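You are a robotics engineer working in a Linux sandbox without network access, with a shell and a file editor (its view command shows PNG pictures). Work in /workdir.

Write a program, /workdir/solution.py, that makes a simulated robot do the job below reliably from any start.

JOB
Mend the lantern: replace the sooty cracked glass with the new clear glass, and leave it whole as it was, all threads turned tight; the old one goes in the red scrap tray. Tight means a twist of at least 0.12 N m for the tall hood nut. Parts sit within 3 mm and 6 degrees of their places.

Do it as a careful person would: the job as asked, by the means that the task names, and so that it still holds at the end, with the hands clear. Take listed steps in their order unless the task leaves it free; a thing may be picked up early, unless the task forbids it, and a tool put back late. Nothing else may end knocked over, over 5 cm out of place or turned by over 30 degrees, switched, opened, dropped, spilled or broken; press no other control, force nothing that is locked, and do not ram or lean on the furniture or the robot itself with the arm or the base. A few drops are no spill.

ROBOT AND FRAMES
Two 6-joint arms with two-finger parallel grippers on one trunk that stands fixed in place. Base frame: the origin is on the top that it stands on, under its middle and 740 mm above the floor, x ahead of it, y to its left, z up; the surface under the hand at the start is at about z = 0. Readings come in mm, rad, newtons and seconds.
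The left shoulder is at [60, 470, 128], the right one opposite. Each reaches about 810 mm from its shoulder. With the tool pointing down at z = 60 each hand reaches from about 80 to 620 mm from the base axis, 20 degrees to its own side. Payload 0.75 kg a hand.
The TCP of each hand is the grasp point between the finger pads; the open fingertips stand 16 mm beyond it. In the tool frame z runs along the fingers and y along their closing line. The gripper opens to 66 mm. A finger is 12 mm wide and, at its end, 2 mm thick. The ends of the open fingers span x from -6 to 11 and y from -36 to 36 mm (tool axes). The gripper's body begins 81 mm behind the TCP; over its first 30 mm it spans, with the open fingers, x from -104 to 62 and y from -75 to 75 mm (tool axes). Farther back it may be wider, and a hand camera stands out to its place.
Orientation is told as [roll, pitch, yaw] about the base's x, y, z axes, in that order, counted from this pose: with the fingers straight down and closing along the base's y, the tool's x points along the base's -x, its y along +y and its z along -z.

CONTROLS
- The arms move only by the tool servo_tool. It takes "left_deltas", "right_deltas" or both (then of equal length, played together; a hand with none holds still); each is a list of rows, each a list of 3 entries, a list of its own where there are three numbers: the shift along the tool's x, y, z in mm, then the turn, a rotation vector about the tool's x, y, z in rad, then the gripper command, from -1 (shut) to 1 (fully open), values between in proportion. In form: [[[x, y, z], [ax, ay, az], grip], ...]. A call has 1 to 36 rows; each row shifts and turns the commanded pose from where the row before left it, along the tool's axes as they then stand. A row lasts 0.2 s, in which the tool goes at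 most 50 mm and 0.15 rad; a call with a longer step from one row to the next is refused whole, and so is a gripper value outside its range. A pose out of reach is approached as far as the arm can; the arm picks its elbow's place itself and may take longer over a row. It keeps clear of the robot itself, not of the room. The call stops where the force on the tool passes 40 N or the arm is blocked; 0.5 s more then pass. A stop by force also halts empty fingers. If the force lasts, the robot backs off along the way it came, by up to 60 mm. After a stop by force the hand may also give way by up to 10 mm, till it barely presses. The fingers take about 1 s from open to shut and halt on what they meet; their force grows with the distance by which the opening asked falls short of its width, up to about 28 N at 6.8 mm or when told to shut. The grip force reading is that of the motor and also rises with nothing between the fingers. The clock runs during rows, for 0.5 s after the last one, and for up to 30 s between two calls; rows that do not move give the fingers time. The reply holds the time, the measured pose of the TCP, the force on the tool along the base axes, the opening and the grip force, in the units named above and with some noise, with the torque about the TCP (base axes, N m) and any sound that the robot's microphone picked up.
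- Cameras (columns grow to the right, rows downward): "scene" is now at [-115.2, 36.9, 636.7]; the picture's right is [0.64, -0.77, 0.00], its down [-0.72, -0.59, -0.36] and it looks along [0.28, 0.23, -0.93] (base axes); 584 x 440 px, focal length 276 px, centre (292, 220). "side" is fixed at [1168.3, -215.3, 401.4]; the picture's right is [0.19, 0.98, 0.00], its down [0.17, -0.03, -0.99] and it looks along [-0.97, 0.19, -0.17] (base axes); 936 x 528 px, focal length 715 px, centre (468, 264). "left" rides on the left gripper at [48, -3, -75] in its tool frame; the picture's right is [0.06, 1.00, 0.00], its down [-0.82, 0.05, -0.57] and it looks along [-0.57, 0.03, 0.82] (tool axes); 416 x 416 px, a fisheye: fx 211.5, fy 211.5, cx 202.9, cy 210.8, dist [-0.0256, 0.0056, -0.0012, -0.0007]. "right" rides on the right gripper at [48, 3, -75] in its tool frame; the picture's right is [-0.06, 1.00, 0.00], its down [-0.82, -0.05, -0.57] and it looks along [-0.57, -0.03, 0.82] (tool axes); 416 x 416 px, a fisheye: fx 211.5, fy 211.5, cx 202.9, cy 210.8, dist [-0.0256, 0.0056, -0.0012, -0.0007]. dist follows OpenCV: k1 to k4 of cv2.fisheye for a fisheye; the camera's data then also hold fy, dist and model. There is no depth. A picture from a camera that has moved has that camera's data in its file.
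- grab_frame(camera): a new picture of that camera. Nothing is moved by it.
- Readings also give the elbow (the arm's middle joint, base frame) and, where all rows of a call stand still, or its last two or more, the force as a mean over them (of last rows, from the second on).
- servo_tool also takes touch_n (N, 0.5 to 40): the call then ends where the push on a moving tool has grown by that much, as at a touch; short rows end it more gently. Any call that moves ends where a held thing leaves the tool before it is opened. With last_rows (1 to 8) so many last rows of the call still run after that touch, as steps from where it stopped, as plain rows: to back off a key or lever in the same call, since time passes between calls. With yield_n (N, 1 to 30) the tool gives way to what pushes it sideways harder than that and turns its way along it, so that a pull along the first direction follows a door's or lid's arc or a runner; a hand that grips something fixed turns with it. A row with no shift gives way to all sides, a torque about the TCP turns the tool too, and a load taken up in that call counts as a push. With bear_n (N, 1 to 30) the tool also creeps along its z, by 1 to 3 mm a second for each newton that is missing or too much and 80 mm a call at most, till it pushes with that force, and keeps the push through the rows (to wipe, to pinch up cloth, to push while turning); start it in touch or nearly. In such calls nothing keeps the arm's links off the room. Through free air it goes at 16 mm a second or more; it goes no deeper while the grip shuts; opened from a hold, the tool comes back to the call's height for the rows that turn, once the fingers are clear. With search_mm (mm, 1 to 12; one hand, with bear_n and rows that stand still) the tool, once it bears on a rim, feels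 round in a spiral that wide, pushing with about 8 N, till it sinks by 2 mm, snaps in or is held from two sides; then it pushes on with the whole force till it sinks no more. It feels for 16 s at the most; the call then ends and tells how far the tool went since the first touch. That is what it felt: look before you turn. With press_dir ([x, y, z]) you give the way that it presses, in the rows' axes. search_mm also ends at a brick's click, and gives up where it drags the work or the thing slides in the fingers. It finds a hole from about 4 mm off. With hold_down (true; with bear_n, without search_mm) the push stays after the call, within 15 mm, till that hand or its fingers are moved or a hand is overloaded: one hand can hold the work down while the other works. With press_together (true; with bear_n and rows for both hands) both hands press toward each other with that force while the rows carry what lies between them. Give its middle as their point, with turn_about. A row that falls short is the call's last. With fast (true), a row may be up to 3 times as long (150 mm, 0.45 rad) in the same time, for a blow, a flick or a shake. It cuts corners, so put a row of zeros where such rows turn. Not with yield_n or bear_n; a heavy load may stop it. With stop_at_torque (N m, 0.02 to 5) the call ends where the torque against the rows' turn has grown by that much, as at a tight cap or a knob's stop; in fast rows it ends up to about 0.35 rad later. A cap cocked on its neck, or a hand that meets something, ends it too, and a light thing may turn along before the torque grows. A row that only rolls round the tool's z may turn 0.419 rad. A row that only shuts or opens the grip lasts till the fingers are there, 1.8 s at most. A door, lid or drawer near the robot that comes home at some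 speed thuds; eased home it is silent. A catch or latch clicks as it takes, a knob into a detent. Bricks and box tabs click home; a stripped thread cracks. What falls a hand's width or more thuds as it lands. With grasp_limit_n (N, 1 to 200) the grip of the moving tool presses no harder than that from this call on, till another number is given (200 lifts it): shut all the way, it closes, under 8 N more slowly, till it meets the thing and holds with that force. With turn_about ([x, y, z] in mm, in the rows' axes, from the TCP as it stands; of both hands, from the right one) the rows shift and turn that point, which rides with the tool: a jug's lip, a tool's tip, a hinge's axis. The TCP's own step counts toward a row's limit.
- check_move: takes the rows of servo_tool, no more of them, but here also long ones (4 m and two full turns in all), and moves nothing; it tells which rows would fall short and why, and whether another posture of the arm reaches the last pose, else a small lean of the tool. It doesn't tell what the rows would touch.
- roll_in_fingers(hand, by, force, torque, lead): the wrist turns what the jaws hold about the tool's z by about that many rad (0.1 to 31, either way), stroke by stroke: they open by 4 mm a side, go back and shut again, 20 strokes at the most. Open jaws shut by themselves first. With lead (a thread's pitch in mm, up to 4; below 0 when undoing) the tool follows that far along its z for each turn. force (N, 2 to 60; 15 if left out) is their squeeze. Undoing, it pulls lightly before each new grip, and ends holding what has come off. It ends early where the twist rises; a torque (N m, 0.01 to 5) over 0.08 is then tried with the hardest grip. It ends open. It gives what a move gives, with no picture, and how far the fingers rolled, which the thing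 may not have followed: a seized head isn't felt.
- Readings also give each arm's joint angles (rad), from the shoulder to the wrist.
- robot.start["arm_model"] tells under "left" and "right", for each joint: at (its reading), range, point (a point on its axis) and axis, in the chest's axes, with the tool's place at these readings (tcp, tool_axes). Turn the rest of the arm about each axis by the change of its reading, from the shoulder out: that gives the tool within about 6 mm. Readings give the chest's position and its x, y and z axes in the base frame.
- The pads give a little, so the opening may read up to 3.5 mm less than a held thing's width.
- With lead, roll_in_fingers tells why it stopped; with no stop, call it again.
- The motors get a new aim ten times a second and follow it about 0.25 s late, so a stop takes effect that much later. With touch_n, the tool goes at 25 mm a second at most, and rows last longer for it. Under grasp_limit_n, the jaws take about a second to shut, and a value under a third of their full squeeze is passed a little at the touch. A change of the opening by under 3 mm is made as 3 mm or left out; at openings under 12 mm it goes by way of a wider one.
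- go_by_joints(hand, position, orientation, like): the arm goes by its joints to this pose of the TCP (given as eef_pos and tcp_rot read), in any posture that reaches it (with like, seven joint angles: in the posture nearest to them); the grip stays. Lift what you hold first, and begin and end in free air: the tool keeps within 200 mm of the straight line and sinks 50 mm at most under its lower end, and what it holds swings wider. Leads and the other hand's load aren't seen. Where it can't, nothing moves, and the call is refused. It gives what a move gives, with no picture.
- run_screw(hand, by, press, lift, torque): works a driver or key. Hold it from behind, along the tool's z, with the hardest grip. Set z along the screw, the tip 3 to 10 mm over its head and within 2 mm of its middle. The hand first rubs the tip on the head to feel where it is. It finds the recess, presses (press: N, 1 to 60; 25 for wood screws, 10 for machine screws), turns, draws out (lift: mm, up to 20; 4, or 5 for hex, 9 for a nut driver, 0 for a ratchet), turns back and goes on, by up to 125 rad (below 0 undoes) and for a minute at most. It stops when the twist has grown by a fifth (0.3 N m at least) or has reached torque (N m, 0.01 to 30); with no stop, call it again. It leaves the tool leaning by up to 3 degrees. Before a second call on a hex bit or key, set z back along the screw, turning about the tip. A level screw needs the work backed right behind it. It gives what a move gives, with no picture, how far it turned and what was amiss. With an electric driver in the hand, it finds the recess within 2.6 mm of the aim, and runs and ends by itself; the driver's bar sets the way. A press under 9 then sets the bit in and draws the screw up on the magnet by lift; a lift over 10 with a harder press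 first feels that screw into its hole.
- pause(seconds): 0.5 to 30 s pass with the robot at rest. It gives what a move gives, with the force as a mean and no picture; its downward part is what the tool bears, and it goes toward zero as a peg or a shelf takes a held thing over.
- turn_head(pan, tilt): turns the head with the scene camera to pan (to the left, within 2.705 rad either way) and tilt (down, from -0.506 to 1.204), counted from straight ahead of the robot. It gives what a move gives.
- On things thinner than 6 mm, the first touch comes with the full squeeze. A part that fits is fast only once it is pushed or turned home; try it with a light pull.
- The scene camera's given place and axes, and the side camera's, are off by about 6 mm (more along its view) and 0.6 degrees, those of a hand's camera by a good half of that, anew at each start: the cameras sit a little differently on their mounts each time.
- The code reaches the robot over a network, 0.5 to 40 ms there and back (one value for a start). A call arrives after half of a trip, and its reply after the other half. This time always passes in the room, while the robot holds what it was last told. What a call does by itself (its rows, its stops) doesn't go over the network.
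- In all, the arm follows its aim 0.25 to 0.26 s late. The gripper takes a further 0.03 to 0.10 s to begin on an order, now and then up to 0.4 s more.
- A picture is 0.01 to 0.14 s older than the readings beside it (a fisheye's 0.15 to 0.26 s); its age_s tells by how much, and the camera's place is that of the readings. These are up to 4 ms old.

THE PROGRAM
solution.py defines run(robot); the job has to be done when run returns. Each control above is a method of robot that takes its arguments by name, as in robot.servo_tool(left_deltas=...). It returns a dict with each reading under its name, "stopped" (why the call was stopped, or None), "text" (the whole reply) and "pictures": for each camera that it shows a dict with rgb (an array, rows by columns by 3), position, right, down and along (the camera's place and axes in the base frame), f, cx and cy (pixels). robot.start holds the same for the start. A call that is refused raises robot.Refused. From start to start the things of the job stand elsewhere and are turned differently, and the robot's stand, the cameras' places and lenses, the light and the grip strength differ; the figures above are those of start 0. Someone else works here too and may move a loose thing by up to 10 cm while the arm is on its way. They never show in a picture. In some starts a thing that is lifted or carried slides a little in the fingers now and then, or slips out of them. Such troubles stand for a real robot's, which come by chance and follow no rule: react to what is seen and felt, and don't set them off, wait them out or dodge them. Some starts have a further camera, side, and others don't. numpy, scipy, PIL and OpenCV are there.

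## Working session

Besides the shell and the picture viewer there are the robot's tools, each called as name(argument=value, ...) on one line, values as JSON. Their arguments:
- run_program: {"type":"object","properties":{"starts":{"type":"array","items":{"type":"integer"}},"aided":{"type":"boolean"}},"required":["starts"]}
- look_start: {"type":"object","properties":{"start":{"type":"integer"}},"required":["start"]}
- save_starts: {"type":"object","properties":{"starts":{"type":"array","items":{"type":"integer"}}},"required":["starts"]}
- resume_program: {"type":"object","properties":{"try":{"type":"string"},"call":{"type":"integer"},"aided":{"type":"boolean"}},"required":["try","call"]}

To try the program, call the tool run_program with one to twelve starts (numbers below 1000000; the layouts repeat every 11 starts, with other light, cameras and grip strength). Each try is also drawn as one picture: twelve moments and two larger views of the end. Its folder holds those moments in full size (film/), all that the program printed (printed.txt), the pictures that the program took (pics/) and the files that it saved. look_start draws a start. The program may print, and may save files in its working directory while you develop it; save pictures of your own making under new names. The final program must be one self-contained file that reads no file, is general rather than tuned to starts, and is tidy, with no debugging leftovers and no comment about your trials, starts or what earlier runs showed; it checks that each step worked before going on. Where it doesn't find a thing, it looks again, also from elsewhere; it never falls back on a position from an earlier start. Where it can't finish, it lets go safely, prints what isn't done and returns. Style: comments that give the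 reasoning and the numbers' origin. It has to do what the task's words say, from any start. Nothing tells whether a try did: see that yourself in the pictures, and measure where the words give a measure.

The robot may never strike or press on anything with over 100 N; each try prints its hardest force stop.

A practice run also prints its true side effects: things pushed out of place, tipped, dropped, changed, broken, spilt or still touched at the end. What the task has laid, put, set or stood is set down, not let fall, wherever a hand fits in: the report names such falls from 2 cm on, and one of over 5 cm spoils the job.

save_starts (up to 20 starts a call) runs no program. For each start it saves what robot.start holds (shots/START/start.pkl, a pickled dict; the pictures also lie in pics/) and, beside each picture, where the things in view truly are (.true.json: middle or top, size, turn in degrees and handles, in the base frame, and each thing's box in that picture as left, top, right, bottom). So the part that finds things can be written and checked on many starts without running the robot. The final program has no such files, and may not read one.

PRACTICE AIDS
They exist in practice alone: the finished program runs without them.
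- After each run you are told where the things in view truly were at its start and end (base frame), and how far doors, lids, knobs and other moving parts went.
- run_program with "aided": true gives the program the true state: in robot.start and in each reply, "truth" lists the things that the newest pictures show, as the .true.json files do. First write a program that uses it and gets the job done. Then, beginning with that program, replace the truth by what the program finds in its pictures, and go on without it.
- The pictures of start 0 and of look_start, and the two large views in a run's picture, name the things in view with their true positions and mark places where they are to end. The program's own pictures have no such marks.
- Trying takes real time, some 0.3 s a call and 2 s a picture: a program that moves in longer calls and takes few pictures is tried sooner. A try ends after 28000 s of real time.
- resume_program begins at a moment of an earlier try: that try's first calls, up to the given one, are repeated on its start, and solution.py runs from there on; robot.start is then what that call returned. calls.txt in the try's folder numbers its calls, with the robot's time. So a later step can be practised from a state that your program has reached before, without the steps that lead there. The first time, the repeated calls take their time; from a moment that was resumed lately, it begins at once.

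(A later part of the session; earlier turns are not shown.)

```bash
cd /workdir && sed -n 331,640p src/60_job.py
```

```text
                 (-70, 90, -0.6, 0.2), (40, 100, 0, -0.15)]
        low = 45 * (mark.rest < 100)        # a flat thing is larger, and fills the picture from farther off
        for ahead, height, turn, lean in views * 3:
            T = self.viewpoint(arm, mark.pose[:3, 3], ahead, height + low, turn, lean)
            if T is None:
                continue
            self.room.travel(arm, T)
            picture, known = arm.look(at_fingers=True), len(arm.cal.sightings)
            fit = locate(picture, self.shape_of(mark), mark.pose, ASKEW, offsets(6.0, 1.5), WIDE)
            if known < 2 or fit.support < 0.7:
                fit = best_of([fit, self.far_fit(picture, mark, 140.0, ASKEW, np.arange(-28.0, 29.0, 7.0))])
            note('sight', mark.name, fit.support, fit.keyed, fit.seen, twist(inv(mark.pose) @ fit.place) * DEG)  #D
            if not self.sure(fit, mark) or fit.seen < 60:
                continue
            shift = norm(fit.place[:2, 3] - mark.pose[:2, 3])
            self.record(mark, fit.place)
            if not known or shift > (25 if known == 1 else 8):      # more than is left of the arm's error: it was moved
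                start = arm.cal.mark()[:2, 3] if not known and shift < 45 else mark.pose[:2, 3]
                arm.cal.begin(upright(start, mark.rest, yaw_of(mark.pose)))
            fit.pose = inv(picture.pose) @ mark.pose
            worst = arm.cal.saw_mark(arm.q, fit)
            self.record(mark, arm.cal.mark())
            if known >= 2:
                self.room.add_to_map(picture)
            note('  cal', worst, np.degrees(arm.cal.values[:6]), arm.cal.values[6:9], mark.pose[:3, 3])  #D
            if len(arm.cal.sightings) >= 6:
                if worst < 6 and arm.cal.fingers:
                    arm.calibrated = True
                    return
                arm.cal.begin(mark.pose)
        raise Trouble("the %s arm gets no steady view of the %s" % (arm.side, mark.name))

    # -- choosing how to take a thing

    def place_at(self, thing, goal):
        """A thing's pose at a goal, which is the lantern, the tray or a point of the table."""
        if goal is self.lantern:
            return goal.pose @ thing.slot(0.0)
        if goal is self.tray:
            return upright(goal.pose[:2, 3], TRAY_FLOOR + thing.kind.height, yaw_of(goal.pose))
        return upright(goal, thing.kind.height)

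    @staticmethod
    def lift(kind, on_lantern):
        """How far a thing is lifted straight up: over the tray's rim, or 10 mm over what it passes on the lantern."""
        if not on_lantern:
            return 35.0
        return (COLLAR.seat if kind is HOOD else TANK.height) + 10.0 - (kind.seat - kind.height)

    def efforts(self, arm, thing, place, on_lantern, lean, spare=0.0):
        """For each of TURNS, how awkward it is to hold a thing at this place and to lift it clear; inf if impossible.

        spare is the reach that has to be left over.
        """
        kind = thing.kind
        grips = [place @ pointing_down([0, 0, kind.grip_z], turn, lean) for turn in TURNS]
        top, out = self.lift(kind, on_lantern) + 5, spare * heading(arm.azimuth(place[:3, 3]))
        low, high = ([arm.cal.readings_for(moved(T, z * UP)) for T in grips] for z in (-5, top))
        possible = np.array([arm.links.allows(a) and arm.links.allows(b) and arm.reaches(moved(T, [*out, top]))
                             for a, b, T in zip(low, high, grips)])
        skip = [thing, self.other(arm)] + (self.assembly() if on_lantern else [self.tray, self.board] * (kind is GLASS))
        gap = np.minimum(self.room.gaps(arm, low, skip), self.room.gaps(arm, high, skip))
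        above = self.room.gaps(arm, [arm.cal.readings_for(moved(T, 110 * UP)) for T in grips], skip)     # the way in
        # On the lantern the fingers close across the line of the studs: the camera then sees both, and beside
        # the glass the fingers have room for 45 degrees either way.
        across = np.abs(np.sin(TURNS)) * (on_lantern and kind is not NUT)
        effort = np.abs(np.array(low)[:, 5]) + 6 * ramp(np.minimum(gap, above), 35, 8) + 4 * lean + 3 * across
        return np.where(possible & (gap > 8) & (across < (0.72 if kind is GLASS else 2)), effort, np.inf)

    def best_grip(self, arm, thing, goal, source=None):
        """The least effort to take a thing to a goal, and the turn and lean of the grip for it."""
        options, keyed = [], goal is self.lantern and thing.kind.period
        start = (thing.pose, thing.mounted) if source is None else (self.place_at(thing, source), False)
        spare = 18.0 * (thing.kind is GLASS)        # a glass may change hands, and each arm has its own idea of a place
        for lean in (0.0, 0.2, 0.4) if thing.kind is GLASS else (0.0,):     # leaning out adds 40 and 80 mm of reach
            leaving = self.efforts(arm, thing, self.place_at(thing, goal), goal is self.lantern, lean, spare)
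            total = self.efforts(arm, thing, *start, lean, spare * (source is not None))
            total += leaving if keyed else leaving.min()
            options.append((total.min(), TURNS[total.argmin()], lean))
        return min(options)

    def assembly(self):
        return [self.lantern] + [part for part in self.parts if part.mounted]

    def other(self, arm):
        return self.arms[arm is self.arms[0]]

    def handover(self, thing, goal, giver):
        """A place where one arm can leave a thing for the other, or None."""
        options = [(self.best_grip(giver, thing, p)[0] + self.best_grip(self.other(giver), thing, goal, p)[0] + 0.1 * i, i, p)
                   for i, p in zip(range(14), self.room.free_places(thing, self.arms, self.lantern.pose[:3, 3]))]
        return min(options)[2] if options and min(options)[0] < np.inf else None

    def parking(self, arm, thing):
        """A place on the table for a part.  Room is kept for handing over, and for the larger parts to come."""
        middle, kept = self.lantern.pose[:3, 3], []
        if self.other(arm).distance(middle) > 500 and thing.kind is not GLASS:
            kept += [(*p, 60.0) for _, p in zip(range(1), self.room.free_places(self.old, self.arms, middle + [150, 0, 0]))]
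        for part in (self.hood, self.collar):
            if part.mounted and part.kind.radius > thing.kind.radius:
                kept += [(*p, 70.0) for _, p in zip(range(1), self.room.free_places(part, [arm], middle, kept))]
        for spared in (kept, []):
            for _, p in zip(range(30), self.room.free_places(thing, [arm], middle, spared)):
                if self.efforts(arm, thing, self.place_at(thing, p), False, 0.0).min() < 1.0:
                    return p
        raise Trouble("there is no room for the %s" % thing.name)

    # -- taking and leaving

    def take(self, arm, thing, goal):
        """Grip a thing that has just been seen, and lift it clear.  Gives whether the hand has it."""
        kind = thing.kind
        if not kind.period and not thing.mounted:       # a round thing's turn counts from the arm's own direction
            thing.pose = thing.pose @ pose(R=rot_z(arm.azimuth(thing.pose[:3, 3]) - yaw_of(thing.pose)))
        effort, turn, lean = self.best_grip(arm, thing, goal)
        note('grip', thing.name, effort, turn, lean)  #D
        if effort == np.inf:
            return False
        grip = pointing_down([0, 0, kind.grip_z], turn, lean)
        arm.open_to(kind.opening)
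        if not self.reach_round(arm, thing, lambda: thing.pose @ grip):
            return False
        arm.shut(kind.squeeze)
        status(arm, 'shut')  #D
        if abs(arm.width - kind.width) > 4:
            self.withdraw(arm, thing)
            return False
        arm.turn, arm.lean_out = turn, lean
        height = self.lift(kind, thing.mounted)
        self.hold(arm, thing)
        arm.go(moved(arm.tool, height * UP), 4.0)
        self.look(arm)
        return True

    @staticmethod
    def clear_of(thing, T, by=12.0):
        """The tool pose T drawn up along a thing till the fingertips are this far over it, and over the studs beside it."""
        top = max(thing.kind.span(thing.pose)[1], TANK.height * thing.mounted)
        axis = thing.pose[:3, 2] if stands(thing.pose) else UP
        return moved(T, axis * max(top + by - apply(T, (0, 0, 16))[2], 0))

    def reach_round(self, arm, thing, grip):
        """Bring the open fingers down round a thing, to the tool pose grip(), with a last look from just above."""
        planned = grip()
        self.room.travel(arm, self.clear_of(thing, planned))
        off = self.spot(arm, thing)
        if off is None or off > 8 or norm(twist(inv(planned) @ grip())[3:]) > 0.25:
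            return False
        arm.settle(self.clear_of(thing, grip()), within=1.0, heights=4.0)
        # First till the fingertips are 10 mm down its side: should they land on it, they press with 20 N at the most.
        for T in [self.clear_of(thing, grip(), -10.0)] + [grip()] * bool(stands(thing.pose)):
            note('  from', arm.miss(T, PADS[:3, 3])[0], arm.force)  #D
            if arm.go(T, 6.0) or arm.tool[2, 3] - T[2, 3] > 6:
                note('  BLOCKED', arm.miss(T, PADS[:3, 3])[0], np.degrees(arm.miss(T, PADS[:3, 3])[1]), arm.force, truth(thing))  #D
                self.withdraw(arm, thing)
                return False
        if stands(thing.pose):
            arm.settle(grip(), PADS[:3, 3], 0.6)
        else:       # the fingertips end so near to what it lies on that they have to feel their way
            arm.lower(grip(), PADS[:3, 3], within=0.8, beyond=0.0)
        return True

    def withdraw(self, arm, thing):
        """Open, and go up till the fingertips are over what they held."""
        if arm.grip == -1:
            arm.open_to(max(thing.kind.opening, arm.width + 11))
        arm.go(self.clear_of(thing, arm.tool, 14.0), 6.0)

    @staticmethod
    def hold(arm, thing):
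        """From now on a thing counts as being in the hand."""
        arm.load, arm.grasp = thing, inv(arm.tool) @ thing.pose
        thing.pose, thing.mounted = None, False

    def release(self, arm, goal):
        """From now on what the hand held counts as standing at a goal; the next look has to bear that out."""
        thing, arm.load = arm.load, None
        thing.pose, thing.mounted, thing.doubt = arm.tool @ arm.grasp, goal is self.lantern, 2.0
        thing.rest, thing.rise = self.place_at(thing, goal)[2, 3], THREAD * (thing.mounted and thing.kind is NUT)
        thing.seated = thing.kind is NUT

    def offer(self, arm, goal, turn, attempt=0):
        """Let what the hand holds down at a goal till it bears.  Gives its height over its place, or None.

        turn is the grip's turn in the frame of that place.
        """
        thing, kind, guided = arm.load, arm.load.kind, goal is self.lantern
        top, entry = self.lift(kind, guided), ENTRY[kind] if guided else 0.0
        # After two misses the aim itself is likely to be off, so it is varied by about the holes' play.
        aside = 0.8 * heading(2.1 * attempt) * (attempt >= 2)

        def tool(height):
            return moved(self.place_at(thing, goal) @ pose(R=rot_z(turn - arm.turn)) @ inv(arm.grasp), [*aside, height])

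        if isinstance(goal, Thing) and not any(self.sight_past(arm, goal, lambda: tool(top + 3)) for _ in range(4)):
            return None
        if not (arm.reaches(tool(top)) and arm.reaches(tool(0.0))):
            return None
        self.room.travel(arm, tool(top))
        if not guided:
            self.look(arm)
        if top > entry + 16:
            arm.settle(tool(top), within=1.0, heights=4.0)
            arm.go(tool(entry + 12), 6.0)
            if guided:
                self.look(arm)
        bottom = apply(arm.grasp, (0, 0, -kind.height))
        height = arm.lower(tool(0.0), bottom, entry, 0.3 if guided else 2.0, STUD_X * bool(guided and kind.period))
        status(arm, 'lowered %.1f' % height)  #D
        return height

    def leave(self, arm, goal):
        """Set what the hand holds down at a goal and let go.  Gives whether it went down all the way."""
        thing, kind, guided = arm.load, arm.load.kind, goal is self.lantern
        for attempt in range(7 if guided else 2):
            efforts = self.efforts(arm, thing, self.place_at(thing, goal), guided, arm.lean_out)
            height = self.offer(arm, goal, arm.turn if guided and kind.period else TURNS[efforts.argmin()], attempt)
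            if height is None:
                break
            down = height < 6.0         # away from the lantern the arm's heights are good to 3 mm
            if guided:                  # a part that is held up on one side slides or swings in the fingers
                self.look(arm)
                place = arm.tool @ arm.grasp
                down = self.on_seat(thing, place, pose([*place[:2, 3], goal.pose[2, 3]], goal.pose[:3, :3]))
                note('  down', down, twist(inv(self.place_at(thing, goal)) @ place) * DEG)  #D
            if down:
                self.release(arm, goal)
                self.withdraw(arm, thing)
                if self.spot(arm, thing) is None:
                    self.find_again(arm, thing)
                note('left', thing.name, thing.pose[:3, 3], thing.seated, truth(thing), truth(self.lantern))  #D
                return True
            arm.go(moved(arm.tool, (self.lift(kind, guided) - height) * UP), 4.0)
            if guided and abs(tilt_of(arm.grasp) - arm.lean_out) > 0.12:
                break
        return False

    def park(self, arm, place=None):
        """Set what the hand holds down on the table."""
        for _ in range(3):
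            place = self.parking(arm, arm.load) if place is None else place
            if self.leave(arm, place):
                return
            self.room.bare &= norm(self.room.grid - place) > 50         # something lies there after all
            place = None
        raise Trouble("the %s cannot be set down" % arm.load.name)

    def sight_past(self, arm, goal, over):
        """Look at a goal past what the hand holds, from beside the tool pose over().  Gives whether it is still there."""
        shift = np.array(ASIDE[arm.load.kind] if goal is self.lantern else (0, 70, 0))
        views = [moved(over(), over()[:3, :3] @ (shift * [1, s, 1]) * [1, 1, 0]) for s in (1, -1)]
        views = [T for T in views if arm.reaches(T)] or [over()]
        if not arm.reaches(views[0]):
            return False
        gaps = self.room.gaps(arm, [arm.cal.readings_for(T) for T in views], self.assembly())
        self.room.travel(arm, views[np.argmax(np.minimum(gaps, 50) - [0.01 * arm.distance(T[:3, 3]) for T in views])])
        off = self.spot(arm, goal)
        if off is None:
            self.find(arm, goal)
        return off is not None and off < 4

    def bring(self, thing, goal=None):
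        """Take a thing to the lantern, to the tray, or (with no goal) to a free place on the table."""
        for _ in range(10):
            if self.arrived(thing, goal):
                return
            arm, stop = self.choose_arm(thing, goal) if goal else (self.main, self.parking(self.main, thing))
            note('bring', thing.name, arm.side, getattr(stop, 'name', stop))  #D
            if not arm.calibrated:
                self.calibrate(arm, min((self.tray, self.board), key=lambda mark: arm.distance(mark.pose[:3, 3])))
            if stop is self.tray:
                self.find(arm, stop)
            self.find(arm, thing)
            if self.take(arm, thing, stop):
                if not isinstance(stop, Thing):
                    self.park(arm, stop)
                elif not self.leave(arm, stop):         # a new grip may do better
                    self.park(arm)
                    if stop is self.lantern and thing is not self.new:
                        self.check_under(arm, thing)
        raise Trouble("the %s does not get to its place" % thing.name)

    def check_under(self, arm, part):
        """A part that does not go on may meet the one under it askew."""
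        under = self.parts[self.parts.index(part) - 1]
        under.seated = False
        self.find_again(arm, under)
        self.bring(under, self.lantern)

    def choose_arm(self, thing, goal):
        """The arm for a thing's next move, and where it takes it: to the goal, or to where the other arm takes over."""
        efforts = [self.best_grip(arm, thing, goal)[0] + 2 * (not arm.calibrated) for arm in self.arms]
        if min(efforts) < np.inf:
            return self.arms[int(np.argmin(efforts))], goal
        giver = min(self.arms, key=lambda arm: arm.distance(thing.pose[:3, 3]))
        stop = self.handover(thing, goal, giver)
        if stop is None:
            raise Trouble("no way is found to get the %s to the %s" % (thing.name, goal.name))
        return giver, stop

    def arrived(self, thing, goal):
        """Whether a thing was last seen at its goal: home on the lantern, or upright and clear of the tray's walls."""
        if goal is self.tray:
            off = apply(inv(self.place_at(thing, goal)), thing.pose[:3, 3])
            return np.all(np.abs(off) < [34, 24, 8]) and tilt_of(thing.pose) < 0.1
        return thing.mounted and thing.seated if goal is self.lantern else not thing.mounted

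    def find_again(self, arm, thing):
        """Find a thing that was let go: on the lantern if it was there, else on the table below."""
        last = thing.pose
```

```bash
cd /workdir && sed -n 641,970p src/60_job.py; cat dev/harness.py; cat dev/all.py; cat dev/build.sh
```

```text
        if thing.mounted:
            with contextlib.suppress(Trouble):
                return self.find(arm, thing)
            thing.rest, thing.pose = thing.kind.height, upright(last[:2, 3], thing.kind.height, yaw_of(last))
            thing.mounted, thing.doubt = False, 30.0
        self.find(arm, thing)

    def recover(self):
        """Find again what has slipped out of a hand."""
        arm = next(arm for arm in self.arms if arm.load)
        thing, last = arm.load, arm.tool @ arm.grasp
        note('SLIP', thing.name, last[:3, 3])  #D
        over_seat = norm(last[:2, 3] - self.place_at(thing, self.lantern)[:2, 3]) < 25
        goal = self.lantern if over_seat else last[:2, 3]
        self.release(arm, goal)
        thing.pose = self.place_at(thing, goal) if over_seat else upright(goal, thing.rest, yaw_of(last))
        thing.doubt = 5.0 if over_seat else 30.0
        arm.go(moved(arm.tool, 30 * UP), 6.0)       # before they open: the shut fingers may be inside a tube
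        arm.open_to(thing.kind.opening)
        self.find_again(arm, thing)
        note('found', thing.name, thing.pose[:3, 3], truth(thing))  #D

    # -- the nuts.  The wrist turns them in strokes; a roll above 0 turns a nut down.

    def sweep(self, arm, nut):
        """The least and the greatest yaw between which the hand can turn freely over a nut."""
        p = self.place_at(nut, self.lantern)[:3, 3] + NUT.grip_z * UP
        yaws = arm.azimuth(p) + np.linspace(-2.7, 2.7, 37)      # the wrist's range, less its reading's error
        free = self.room.gaps(arm, [arm.cal.readings_for(pointing_down(p, yaw)) for yaw in yaws], self.assembly() + [nut]) > 15
        runs = [[yaw for yaw, _ in run] for clear, run in itertools.groupby(zip(yaws, free), key=lambda pair: pair[1]) if clear]
        longest = max(runs, key=len, default=[])
        if len(longest) < 6:
            raise Trouble("there is no room to turn the " + nut.name)
        return longest[0], longest[-1]

    def grip_nut(self, arm, nut, way, squeeze):
        """Shut the fingers squarely on a nut on its stud, for a stroke down (way 1) or up (-1).  Gives the stroke's angle."""
        def grip():
            return pointing_down(nut.pose[:3, 3] + NUT.grip_z * UP, yaws[way > 0])

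        for _ in range(6):
            if arm.grip == -1:          # still shut on it from the last stroke
                yaws = self.sweep(arm, nut)
                arm.open_to(NUT.opening)
                arm.roll(arm.links.sign * (arm.cal.readings_for(grip())[5] - arm.q[5]))
            else:
                self.find(arm, nut)
                arm.open_to(NUT.opening)
                yaws = self.sweep(arm, nut)
                if not self.reach_round(arm, nut, grip):
                    continue
            # A few newtons sideways shift the whole lantern, so every stroke starts from a new look.
            if self.spot(arm, nut) is not None and norm(arm.miss(grip(), PADS[:3, 3])[0][:2]) < 6:
                arm.settle(grip(), PADS[:3, 3], 0.45)
                miss = norm(arm.miss(grip(), PADS[:3, 3])[0][:2])  #D
                arm.shut(squeeze)
                note('gripped', nut.name, 'miss', miss, 'rise', nut.rise, 'w', arm.width, truth(nut), truth(self.lantern))  #D
                if abs(arm.width - NUT.width) < 4:
                    return yaws[1] - yaws[0]
            self.withdraw(arm, nut)
        raise Trouble("the %s cannot be gripped" % nut.name)

    def held_rise(self, arm):
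        """How far the nut in the hand is over its seat, by a new picture in which the lantern may be tipped.

        The brim alone looks the same tipped as shifted, so the fit keeps the stud under the nut.
        """
        picture, nut = self.look(arm), arm.load
        held, stud = arm.tool @ arm.grasp, self.lantern.pose @ pose([nut.stud, 0, 0])
        shape, guess = self.shape_of(self.lantern).at(-nut.stud, 0.0), pose([*held[:2, 3], stud[2, 3]], stud[:3, :3])
        trials = offsets(heights=(0.0, 2.0, 4.0, 6.0), turns=(-0.04, 0.0, 0.04))
        fit = best_of(locate(picture, shape, guess @ pose(R=rot_y(tip)), TIPPED, trials, WIDE)
                      for tip in (0.0, -0.05 * np.sign(nut.stud)))
        rise = (inv(fit.place if fit.support > 0.5 else stud) @ held)[2, 3] - nut.slot(0.0)[2, 3]
        note('held rise', rise, fit.support, fit.seen, fit.place[2, 3], np.degrees(tilt_of(fit.place)), truth(nut))  #D
        return rise

    def comes_away(self, arm):
        """Try the nut in the hand with a light pull.  One that is fast is left on its stud, still gripped.

        A free nut rises from the hood as far as the hand does.  On a fast one the fingers slide, or the lantern tips.
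        """
        nut, before, z = arm.load, self.held_rise(arm), arm.tool[2, 3]
        for height in (6.0, 11.0):      # the longer pull only if the short one leaves a doubt
            for _ in range(4):
                if arm.tool[2, 3] < z + height - 1.5:
                    arm.go(moved(arm.tool, (z + height - arm.tool[2, 3]) * UP), 2.0)
            lifted = arm.tool[2, 3] - z
            share = (self.held_rise(arm) - before) / max(lifted, 3.0)
            if not 0.3 < share < 0.8:
                break
        if share > 0.6:
            return True
        arm.go(moved(arm.tool, -lifted * UP), 2.0)
        self.release(arm, self.lantern)
        nut.rise, nut.doubt = before, 0.0
        nut.pose = self.lantern.pose @ nut.slot()
        return False

    def hold_nut(self, arm, nut):
        """Count the gripped nut as being in the hand."""
        arm.turn, arm.lean_out = wrap(yaw_of(arm.tool @ pose(R=FINGERS_DOWN)) - yaw_of(nut.pose)), 0.0
        self.hold(arm, nut)

    def take_off(self, nut):
        """Turn a nut off its stud and stand it on the table."""
        arm, turned = self.main, 0.0
        if nut.mounted and nut.rise < 1.5:
            # A tight nut lets go within 0.7 rad.  Pressed down meanwhile, the lantern does not turn along.
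            self.grip_nut(arm, nut, -1, HARDEST)
            arm.roll(-0.7, 0.1, bear_n=6)
            status(arm, 'broke')  #D
        while nut.mounted:
            angle = self.grip_nut(arm, nut, -1, NUT.squeeze)
            arm.roll(-angle)
            turned += PITCH * angle / (2 * np.pi)
            # The fingers must not open on a free nut, so the pulls begin early: its rise is measured to about 0.3 mm.
            if max(nut.rise + PITCH * angle / (2 * np.pi), turned - 1.0) > THREAD - 0.6:
                self.hold_nut(arm, nut)
                if self.comes_away(arm):
                    arm.go(moved(arm.tool, 12 * UP), 4.0)
                    self.park(arm)
                elif turned > 3 * THREAD:
                    raise Trouble("the %s does not come off" % nut.name)
        self.rescue(nut)

    def set_on(self, nut):
        """Set a nut on its stud and give it a first stroke, till a pull shows that its thread has taken."""
        arm = self.main
        for attempt in range(12):
            if not arm.load:
                self.find(arm, nut)
                self.rescue(nut)
            if nut.mounted:             # it has slipped on to its stud
                angle = self.grip_nut(arm, nut, 1, NUT.squeeze)
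                self.hold_nut(arm, nut)
            else:
                if not arm.load and not self.take(arm, nut, self.lantern):
                    continue
                low, high = self.sweep(arm, nut)
                angle = high - low
                if self.offer(arm, self.lantern, high - yaw_of(self.lantern.pose), attempt) is None:
                    continue
            if self.held_rise(arm) < (THREAD + ENTRY[NUT]) / 2:         # else it stands on the stud's top
                arm.roll(angle)
            if not self.comes_away(arm):
                return
            arm.go(moved(arm.tool, 6 * UP), 4.0)
            if attempt % 4 == 3:        # a new grip may do better
                self.park(arm)
        raise Trouble("the thread of the %s does not take" % nut.name)

    def tighten(self, nut):
        """Run a nut down and turn it tight.

        Its twist rises over the last radian.  At about 0.18 N m the lantern turns along on the table, which spares the
        thread.  A twist that the nut bears for some seconds is proof of its tightness, since it would give way else.
        """
        arm, idle, twists = self.main, [], []
        for _ in range(40):
            angle = self.grip_nut(arm, nut, 1, NUT.squeeze)
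            if nut.rise > 1.6:          # a stroke's 0.7 mm, and twice the error of the measured rise
                if not arm.roll(angle, stop_at_torque=0.1):
                    idle.append(arm.steady_twist(3))
                continue
            arm.shut(HARDEST)
            arm.go(moved(arm.tool, -4.0 * UP), 2.0)     # some 8 N down, so that the lantern holds on to the table
            friction = np.clip(np.median(idle or [0.03]), 0.0, 0.05)       # the wrist's own, as a free nut shows it
            while angle > 0.3:
                step = 0.05 if max(twists[-2:], default=0) > 0.05 else 0.25
                arm.roll(step)
                angle -= step
                twists.append((arm.steady_twist() if arm.twisting > friction + 0.04 else arm.twisting) - friction)
                note('twist %.3f' % twists[-1], 'friction %.3f' % friction, step)  #D
                # Aim a quarter over what is asked; settle for less only when the lantern has begun to follow.
                if np.mean(twists[-3:]) > 1.25 * TIGHT or sum(t > 1.08 * TIGHT for t in twists) >= 7:
                    self.withdraw(arm, nut)
                    self.find(arm, nut)
                    note('TIGHT', nut.name, nut.rise, truth(nut), truth(self.lantern))  #D
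                    if nut.rise > 2.0:
                        raise Trouble("the %s has stuck above its seat" % nut.name)
                    return
            if sum(t > 0.7 * TIGHT for t in twists) > 20:
                break
        raise Trouble("the %s does not get tight" % nut.name)

    # -- a nut that has fallen

    @staticmethod
    def loose_grip(place, turn, lean):
        """The tool pose that grips a nut anywhere.  For one on its side, the turn counts from its axis."""
        lying = tilt_of(place) > 0.8
        handle = apply(place, (0, 0, -15.0 if lying and abs(np.sin(turn)) > 0.5 else -6.0))     # end to end, or by its head
        handle[2] = max(handle[2], NUT.span(place)[0] + 11.5)
        return pointing_down(handle, turn + bearing(place[:3, 2]) * lying, lean) @ inv(TIPS)

    def strain(self, arm, nut, T):
        """How awkward it is to have the tool at T and to lift it from there; inf if impossible."""
        joints = [arm.cal.readings_for(moved(T, z * UP)) for z in (3.0, 45.0)]
        if not all(arm.links.allows(q) for q in joints) or not np.min(SWINGS) - 0.06 < -np.arcsin(T[2, 0]) < np.max(SWINGS) + 0.06:
            return np.inf
        gap = self.room.gaps(arm, joints, [nut]).min()
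        return abs(joints[0][5]) / 2 + 6 * ramp(gap, 30, 2) if gap > 2 else np.inf

    def best_swing(self, arm, nut, place):
        """The least effort to get a nut at this place nearer to upright, and the turn and the two leans for it."""
        options = []
        for turn, (lean, after) in itertools.product(TURNS[::6] if tilt_of(place) > 0.8 else TURNS[::2], SWINGS):
            T = self.loose_grip(place, turn, lean)
            gain = (self.loose_grip(place, turn, after) @ inv(T) @ place)[2, 2] - place[2, 2]
            if gain > -0.5:     # a hand that leans forward has its camera low, and sees the nut less well
                options.append((self.strain(arm, nut, T) + 5 * (1 - gain) + 1.5 * max(lean, 0), turn, lean, after))
        return min(options)

    @staticmethod
    def laid(arm, xy, yaw, lean):
        """The pose in which the nut in the hand rests on the table, with the tool at about this yaw and lean."""
        R = (pointing_down((0, 0, 0), yaw, lean) @ arm.grasp)[:3, :3]
        axis = UP * R[2, 2] if abs(R[2, 2]) > 0.7 else np.r_[R[:2, 2], np.clip(R[2, 2], 0, SLANT)]
        place = pose([*xy, 0], rot_exp(np.cross(R[:, 2], axis / norm(axis))) @ R)
        return moved(place, -NUT.span(place)[0] * UP)

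    def lay_down(self, arm, lean):
        """Set the nut in the hand down with this lean, at a place and heading from which it is easy to take again."""
        nut, options = arm.load, []
        for i, xy in zip(range(15), self.room.free_places(nut, [arm], arm.tool[:3, 3])):
            for yaw in TURNS[::2]:
                place = self.laid(arm, xy, yaw, lean)
                effort = self.strain(arm, nut, place @ inv(arm.grasp))
                if effort < np.inf:
                    options.append((effort + (0 if stands(place) else self.best_swing(arm, nut, place)[0]), i, yaw, xy))
            if options and min(options)[0] < 2.5:
                break
        if not options:
            raise Trouble("there is no room for the %s" % nut.name)
        _, _, yaw, xy = min(options)
        self.room.travel(arm, moved(self.laid(arm, xy, yaw, lean) @ inv(arm.grasp), 20 * UP))
        self.look(arm)
        height = arm.lower(self.laid(arm, xy, yaw, lean) @ inv(arm.grasp), TIPS[:3, 3], within=2.0)
        status(arm, 'laid %.1f' % height)  #D
        self.release(arm, xy)
        nut.doubt = 12.0        # it may roll or topple
        self.withdraw(arm, nut)

    def rescue(self, nut):
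        """See to it that a loose nut stands on the table where the hand can take it; a quarter turn at a time rights it."""
        arm = self.main
        for _ in range(8):
            if nut.mounted or (stands(nut.pose) and nut.pose[2, 3] < BRIM
                               and self.efforts(arm, nut, nut.pose, False, 0.0).min() < np.inf):
                return
            arm.open_to(NUT.height + 12)
            effort, turn, lean, after = self.best_swing(arm, nut, nut.pose)
            note('rescue', nut.name, nut.pose[:3, 3], nut.pose[:3, 2], effort, turn, lean, after, truth(nut))  #D
            if effort < np.inf and self.reach_round(arm, nut, lambda: self.loose_grip(nut.pose, turn, lean)):
                arm.shut(NUT.squeeze)
                status(arm, 'shut')  #D
                if NUT.width - 4 < arm.width < NUT.height + 4:
                    self.hold_nut(arm, nut)
                    arm.go(moved(arm.tool, 25 * UP), 4.0)
                    self.look(arm)
                    self.lay_down(arm, after)
                else:
                    self.withdraw(arm, nut)
            self.find(arm, nut)
        raise Trouble("the fallen %s cannot be stood up" % nut.name)

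    # -- the whole

    def steps(self):
        """What is to be done, in order.  A step that is begun again takes up from the state that it finds."""
        yield "find the things", self.survey
        yield "look the lantern over", lambda: self.calibrate(self.main, self.lantern)
        for nut in self.nuts:
            yield "take off the " + nut.name, functools.partial(self.take_off, nut)
        for part in (self.hood, self.collar):
            yield "take off the " + part.name, functools.partial(self.bring, part)
        yield "put the old glass in the tray", functools.partial(self.bring, self.old, self.tray)
        for part in (self.new, self.collar, self.hood):
            yield "put on the " + part.name, functools.partial(self.bring, part, self.lantern)
        for nut in self.nuts:
            yield "put on the " + nut.name, functools.partial(self.set_on, nut)
            yield "tighten the " + nut.name, functools.partial(self.tighten, nut)
        yield "take the hands away", lambda: self.room.stow(self.main)

    def do(self, step):
        for _ in range(6):
            try:
                return step()
            except Slip:
                self.recover()
        raise Trouble("things keep slipping out of the fingers")

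    def let_go(self):
        """Leave the work safely: what is held goes on the table, and the open hands draw back."""
        for arm in self.arms:
            with contextlib.suppress(Trouble, Slip, arm.robot.Refused):
                if arm.load:
                    self.park(arm)
            with contextlib.suppress(Trouble, Slip, arm.robot.Refused):
                if arm.load:            # no free place is in reach: down where it is, till it bears
                    drop = arm.load.kind.span(arm.tool @ arm.grasp)[0]
                    arm.lower(moved(arm.tool, -drop * UP), PADS[:3, 3], within=5.0)
            arm.load = None
            with contextlib.suppress(Trouble, arm.robot.Refused):
                if arm.grip == -1:
                    arm.open_to(min(arm.width + 12, 66))
                    arm.go(moved(arm.tool, 35 * UP), 6.0)
                self.room.stow(arm)


def run(robot):
    job = Job(robot)
    steps = list(job.steps())
    for i, (_, step) in enumerate(steps):
        try:
            job.do(step)
        except (Trouble, robot.Refused) as trouble:
            job.let_go()
            print("Stopped: %s.  Not done: %s." % (trouble, "; ".join(name for name, _ in steps[i:])))
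            return
    print("The lantern is mended, both nuts are tight, and the old glass is in the tray.")
# development only: logs what the program sees and does
import pickle, time, traceback, re, os
LOG=open('log.txt','w',buffering=1)
DEG=np.array([1,1,1,57.3,57.3,57.3])
NOW={'t':0,'call':0,'pic':0,'truth':{},'job':None}
def note(*a):
    with np.printoptions(precision=1,suppress=True,linewidth=200):
        print('[%d %.0fs p%d]'%(NOW['call'],NOW['t'],NOW['pic']),*[('%.2f'%x if isinstance(x,float) else x) for x in a],file=LOG)
class Spy:
    def __init__(s,r): s._r=r; s.start=r.start; s.Refused=r.Refused
    def __getattr__(s,n):
        f=getattr(s._r,n)
        def g(**k):
            L=f(**k)
            NOW['call']+=1
            if 'time_s' in L: NOW['t']=L['time_s']
            pass
            if L.get('truth') and n=='grab_frame': NOW['truth']=L['truth']
            if L.get('stopped'): note('STOP',n,{a:b for a,b in k.items() if 'deltas' not in a},L['stopped'][:150])
            extra=[l[:200] for l in L['text'].split('\n') if not l.startswith(('time_s','left_','right_','chest','head pan','taken','left joints','right joints','stopped','pictures','paused','waited','stops so far'))]
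            if extra and n not in('check_move','grab_frame','pause'): note('TEXT',n,extra)
            return L
        return g
NAMES={'lantern':'tank','tray':'red scrap','board':'board','old glass':'sooty','new glass':'new clear','collar':'collar','hood':'green hood'}
def truth(th):
    name=NAMES.get(th.name,'nut')
    return ' '.join('T(%d,%d,%d y%d t%d)'%(*t['centre'][:2],t['foot_top_z'][1],t['yaw'],t.get('tilt',0)) for t in (NOW['truth'] or []) if name in t['name'] and 'centre' in t)
_look=Arm.look
def look(self,*a,**k):
    p=_look(self,*a,**k); NOW['pic']+=1;j=NOW['job']
    pickle.dump(dict(n=NOW['pic'],side=self.side,rgb=p.rgb.astype(np.uint8),clear=np.packbits(p.clear>0.5),pose=p.pose,mount=self.cal.mount(),q=self.q,width=self.width,truth=NOW['truth'],
        load=self.load and self.load.name,grasp=self.grasp,things={t.name:(t.pose,t.mounted,t.rise,t.rest) for t in j.room.things},t=NOW['t']),open('pic%03d.pkl'%NOW['pic'],'wb'))
    return p
Arm.look=look
def status(a,tag=''):
    T=a.tool; s=a.side
    note(tag,'p',T[:3,3],'tilt',np.degrees(T[:2,2]),'roll %.2f'%a.q[5],'F',a.force,'tw %.3f'%a.twisting,'w',a.width,a.reply[s+'_gripper_force'])
def save_state(j,i):
    arms=[{k:v for k,v in a.__dict__.items() if k not in('robot','links','cal','reply','load')}|{'load':a.load and a.load.name,'cal':{k:v for k,v in a.cal.__dict__.items() if k not in('links','fingers')}} for a in j.arms]
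    things=[{k:v for k,v in t.__dict__.items() if k not in('kind','shape')} for t in j.room.things]
    pickle.dump(dict(arms=arms,things=things,fixed=j.room.fixed,bare=j.room.bare,main=j.main and j.main.side,call=NOW['call']),open('state%02d.pkl'%i,'wb'))
def load_state(j,path):
    d=pickle.load(open(path,'rb'))
    for t,x in zip(j.room.things,d['things']): t.__dict__.update(x)
    for a,x in zip(j.arms,d['arms']):
        a.cal.__dict__.update(x.pop('cal'));a.cal.fingers=None;a.__dict__.update(x);a.load=a.load and [t for t in j.room.things if t.name==a.load][0]
        if a.side==d['main']: j.main=a
    j.room.fixed,j.room.bare=d['fixed'],d['bare'];NOW['call']=d['call']
def drive(robot,resume=None,last=99):
    """resume=(run dir, step)"""
    j=NOW['job']=Job(Spy(robot));t0=time.time()
    if resume: load_state(j,'/workdir/runs/%s/state%02d.pkl'%resume)
    try:
        for i,(name,step) in enumerate(j.steps()):
            if resume and i<resume[1]: continue
            save_state(j,i);note('STEP',i,name,'real %.0f cpu %.0f'%(time.time()-t0,time.process_time()))
            if i>last: break
            j.do(step)
        else: save_state(j,i+1);note('STEP',i+1,'END')
    except Exception as e:
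        note(traceback.format_exc());print('failed',name,repr(e));j.let_go()
    return j
def run(robot):
    drive(robot)
#!/bin/bash
# usage: build.sh [experiment.py]   (without: the final file, with the development lines taken out)
cd /workdir
if [ -n "$1" ]; then cat src/*.py dev/harness.py "$1" > solution.py; else cat src/*.py | grep -v '#D$' > solution.py; fi
python3 -m py_compile solution.py
```

```bash
cd /workdir && sed -n 48,105p src/60_job.py; cat dev/sum.py; cat dev/r3.py; cat dev/sub.py; cat dev/lib.py
```

```text
        for part in self.parts:
            part.mounted = part is not self.new
        self.room = Room(robot, self.arms, self.parts + [self.lantern, self.tray, self.board])
        self.main = None        # the arm nearer to the lantern
        self.glimpse = None     # where the last search saw something like what it sought, without being sure

    # -- what is known

    def shape_of(self, thing):
        if thing is not self.lantern:
            return thing.shape
        # The clear glass hardly shows against the shiny deck, and a part that may be askew counts only as a cover.
        shapes = [(p, p.shape.at(*p.slot()[[0, 2], 3])) for p in self.parts if p.mounted and p is not self.new]
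        return Shape(TANK.shape, *[shape if p.seated else shape.blank() for p, shape in shapes])

    def record(self, thing, place):
        """Note where a thing is.  One that looks the same when turned is taken to have turned the least."""
        if thing.kind.period and thing.pose is not None:
            turn = yaw_of(place) - yaw_of(thing.pose)
            place = place @ pose(R=rot_z(wrap(turn, thing.kind.period) - turn))
        thing.pose = place
        for part in self.parts:
            if thing is self.lantern and part.mounted and part.seated:
                part.pose = place @ part.slot()

    def survey(self):
        """Find the lantern, the tray and the board from the head, by their colours."""
        for arm in sorted(self.arms, key=lambda a: -abs(a.tool[1, 3])):
            self.room.stow(arm)
        pictures, wanted = [], [(self.lantern, HOOD, HOOD.seat), (self.tray, TRAY, 25.0), (self.board, BOARD, 8.0)]
        for pans in ((0.0, 1.3, -1.3), (0.6, 2.2, -2.2, -0.6)):
            pictures += self.room.overview(pans)
            for thing, kind, z in wanted:
                turns = np.arange(0, kind.period, 0.1) if kind is not HOOD else (0.0,)
                score, place = kind.pattern.find(pictures, (0, 0, z), 560, 5.0, turns)
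                note('survey', thing.name, score, place[:3, 3], np.degrees(yaw_of(place)))  #D
                if score > 0.45:
                    self.record(thing, upright(place[:2, 3], thing.rest, yaw_of(place)))
            missing = [thing.name for thing, _, _ in wanted if thing.pose is None]
            if not missing:
                break
        else:
            raise Trouble("not found: " + ", ".join(missing))
        self.room.map_table(pictures)
        # The clear glass hardly shows from the head.  It is on or by its board, where the hand will look for it.
        self.new.rest = BOARD.height + GLASS.height
        self.new.pose, self.new.doubt = upright(self.board.pose[:2, 3], self.new.rest), 90.0
        self.main = min(self.arms, key=lambda arm: arm.distance(self.lantern.pose[:3, 3]))

    # -- looking with the hand

    def look(self, arm):
        """A picture of the hand camera.  What the hand holds is measured in it, and then left out of it."""
        picture = arm.look()
        if arm.load:
            shape, guess = arm.load.shape, arm.tool @ arm.grasp
            fit = locate(picture, shape, guess, IN_HAND, offsets(), (2.5, 1.5))
            other = locate(picture, shape, guess, IN_HAND, offsets(2.0, 1.0, (-2.0, 0.0, 2.0)))
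import re,sys,glob,numpy as np
for d in sorted(sum([glob.glob('/workdir/runs/%s*'%r) for r in sys.argv[1:]],[])):
    step=None;out=[];pos={};last=None;cnt={};pic0=0
    L=open(d+'/log.txt').read().split('\n')
    for i,l in enumerate(L):
        m=re.search(r'p(\d+)\] STEP (\d+)',l)
        if m:
            if step is not None: cnt[step]=int(m.group(1))-pic0
            step=int(m.group(2));pic0=int(m.group(1))
            if last: pos[step]=last
        m=re.findall(r'T\((-?\d+),(-?\d+),1[45]\d y(-?\d+) t\d+\)\s*$',l)
        if m and ('gripped' in l or 'left ' in l or 'TIGHT' in l): last=tuple(map(int,m[-1]))
        if 'SLIP' in l: out.append('%d:SLIP'%step)
        if 'down False' in l: out.append('%d:miss'%step)
        if re.search(r'left .* False',l) and step in(7,8,9) and re.search(r'1[3-7]\d\.\d? ?\] False',l): out.append('%d:ASKEW'%step)
        if 'STOP' in l and 'torque' not in l: out.append('%d:STOP'%step)
        if 'Traceback' in l: out.append('%d:FAIL'%step)
        if 'TIGHT' in l: out.append('tw'+'/'.join(re.findall(r'twist (\S+)','\n'.join(L[i-12:i]))[-3:])+' r'+re.search(r'nut (\S+)',l).group(1))
    ks=sorted(pos);dr=' '.join('%d:%.0f/%d'%(a,np.hypot(pos[b][0]-pos[a][0],pos[b][1]-pos[a][1]),(pos[b][2]-pos[a][2]+90)%180-90) for a,b in zip(ks,ks[1:]) if np.hypot(pos[b][0]-pos[a][0],pos[b][1]-pos[a][1])>3 or abs(pos[b][2]-pos[a][2])>3)
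    print(d[-7:],*out,'| drift',dr,'| pics',*[cnt[k] for k in sorted(cnt)][1:14])
def tr_(j,arm,nut,tag):
    arm.robot.grab_frame(camera=arm.side)
    T=[t for t in NOW['truth'] if 'nut' in t['name'] and t['foot_top_z'][1]>160]
    L=[t for t in NOW['truth'] if 'tank' in t['name'] or 'hood' in t['name'] and 'nut' not in t['name']]
    note(tag,'roll %.1f'%np.degrees(arm.q[5]),'cmd %.1f'%np.degrees(arm.command[5]),'w',arm.width,arm.reply[arm.side+'_gripper_force'],'F',arm.force,'p',arm.tool[:3,3],[(*map(int,t['centre']),int(t['yaw'])) for t in T+L[:1]])
def run(robot):
    j=NOW['job']=Job(Spy(robot));load_state(j,'/workdir/runs/024_start64/state11.pkl')
    arm,nut=j.main,j.nuts[0]
    for press in (0.0,4.0):
        angle=j.grip_nut(arm,nut,1,NUT.squeeze)
        arm.shut(HARDEST)
        if press: arm.go(moved(arm.tool,-press*UP),2.0)
        tr_(j,arm,nut,'gripped %.3f'%arm.steady_twist())
        for k in range(16):
            arm.roll(0.06);first=arm.twisting
            tr_(j,arm,nut,'tw %.3f %.3f'%(first,arm.steady_twist()))
        j.withdraw(arm,nut)
    angle=j.grip_nut(arm,nut,-1,NUT.squeeze)
    arm.shut(HARDEST)
    for k in range(12):
        arm.roll(-0.04);first=arm.twisting
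        tr_(j,arm,nut,'back %.3f %.3f'%(first,arm.steady_twist()))
    j.withdraw(arm,nut)
def sub(path,*pairs):
    path='/workdir/'+path
    s=open(path).read()
    for a,b in pairs:
        assert s.count(a)==1,(s.count(a),a)
        s=s.replace(a,b)
    open(path,'w').write(s)
def cut(path,start,end,new):
    path='/workdir/'+path
    s=open(path).read();a=s.index(start);b=s.index(end,a) if end else len(s)
    open(path,'w').write(s[:a]+new+s[b:])
import sys,glob,pickle,numpy as np,cv2
sys.path.insert(0,'/workdir/dev')
exec("".join(l for f in sorted(glob.glob("/workdir/src/*.py")) for l in open(f) if not l.rstrip().endswith("#D")))
from mont import mont,plot
from PIL import Image
np.set_printoptions(precision=2,suppress=True,linewidth=200)
def rundir(run): return glob.glob('/workdir/runs/'+run+'*')[0] if '_' not in run else '/workdir/runs/'+run.replace('_','_start')
def load(run,n):
    d=pickle.load(open(f'{rundir(run)}/pic{n:03d}.pkl','rb'));T=d['pose']
    if d['side']=='scene': p=Picture(dict(rgb=d['rgb'],right=T[:3,0],down=T[:3,1],along=T[:3,2],position=T[:3,3],f=d['f'],cx=292,cy=220))
    else: p=Picture(dict(rgb=d['rgb'],right=T[:3,0],down=T[:3,1],along=T[:3,2],position=T[:3,3],f=211.5,cx=202.9,cy=210.8,dist=[-0.0256,0.0056,-0.0012,-0.0007]))
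    p.clear=np.unpackbits(d['clear'])[:p.clear.size].reshape(p.clear.shape).astype(np.float32);p.d=d
    return p
def tr(p,name): return [t for t in p.d['truth'] or [] if name in t['name']]
def draw(p,items,k=3,crop=None,gam=0.8):
    """items: (shape, pose in camera frame, colour)"""
    im=cv2.resize((255*(p.rgb/255)**gam).astype(np.uint8),None,fx=k,fy=k,interpolation=cv2.INTER_CUBIC);al=[]
    for sh,T,c in items:
        P=sh.in_sight(T).points if isinstance(sh,Shape) else sh
        uv=p.project(apply(T,P));al.append(uv)
        for u in uv[p.sees(uv)]: cv2.circle(im,tuple(np.round(((u+.5)*k-.5)*16).astype(int)),14,c,-1,cv2.LINE_AA,4)
    if crop is None: return im
    if np.isscalar(crop):
        al=np.vstack(al);m=(al.min(0)+al.max(0))/2;m=np.clip(m,crop/2,np.array(p.rgb.shape[1::-1])-crop/2).astype(int);crop=[m[0]-crop//2,m[1]-crop//2,m[0]+crop//2,m[1]+crop//2]
    return im[int(crop[1]*k):int(crop[3]*k),int(crop[0]*k):int(crop[2]*k)]
def profile(pics,poses,rs,zs,at=(0,0)):
    a=np.linspace(0,2*np.pi,120,endpoint=False);R,Z=np.meshgrid(rs,zs)
    P=np.stack([at[0]+R[...,None]*np.cos(a),at[1]+R[...,None]*np.sin(a),Z[...,None]+0*a],-1);t=np.stack([-np.sin(a),np.cos(a),0*a],-1);tot=0
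    for p,T in zip(pics,poses):
        uv=p.pixels(apply(T,P));al=p.pixels(apply(T,P+.1*t))-uv;al/=norm(al)[...,None]
        s=cv2.GaussianBlur(p.rgb,(0,0),.6);du,dv=(p.sample(uv,cv2.Sobel(s,cv2.CV_32F,*d,scale=1/8)) for d in((1,0),(0,1)))
        g=norm(du*al[...,1:]-dv*al[...,:1])-norm(du*al[...,:1]+dv*al[...,1:]);tot=tot+(p.sees(uv)*g/(np.abs(g)+10)).mean(-1)
    return tot/len(pics)
def peaks(m,rs,zs,n=10):
    from scipy.ndimage import maximum_filter
    i,j=np.nonzero(m==maximum_filter(m,(13,7)));o=np.argsort(-m[i,j])[:n]
    return [(round(float(rs[j[k]]),2),round(float(zs[i[k]]),2),round(float(m[i[k],j[k]]),2)) for k in o]
```

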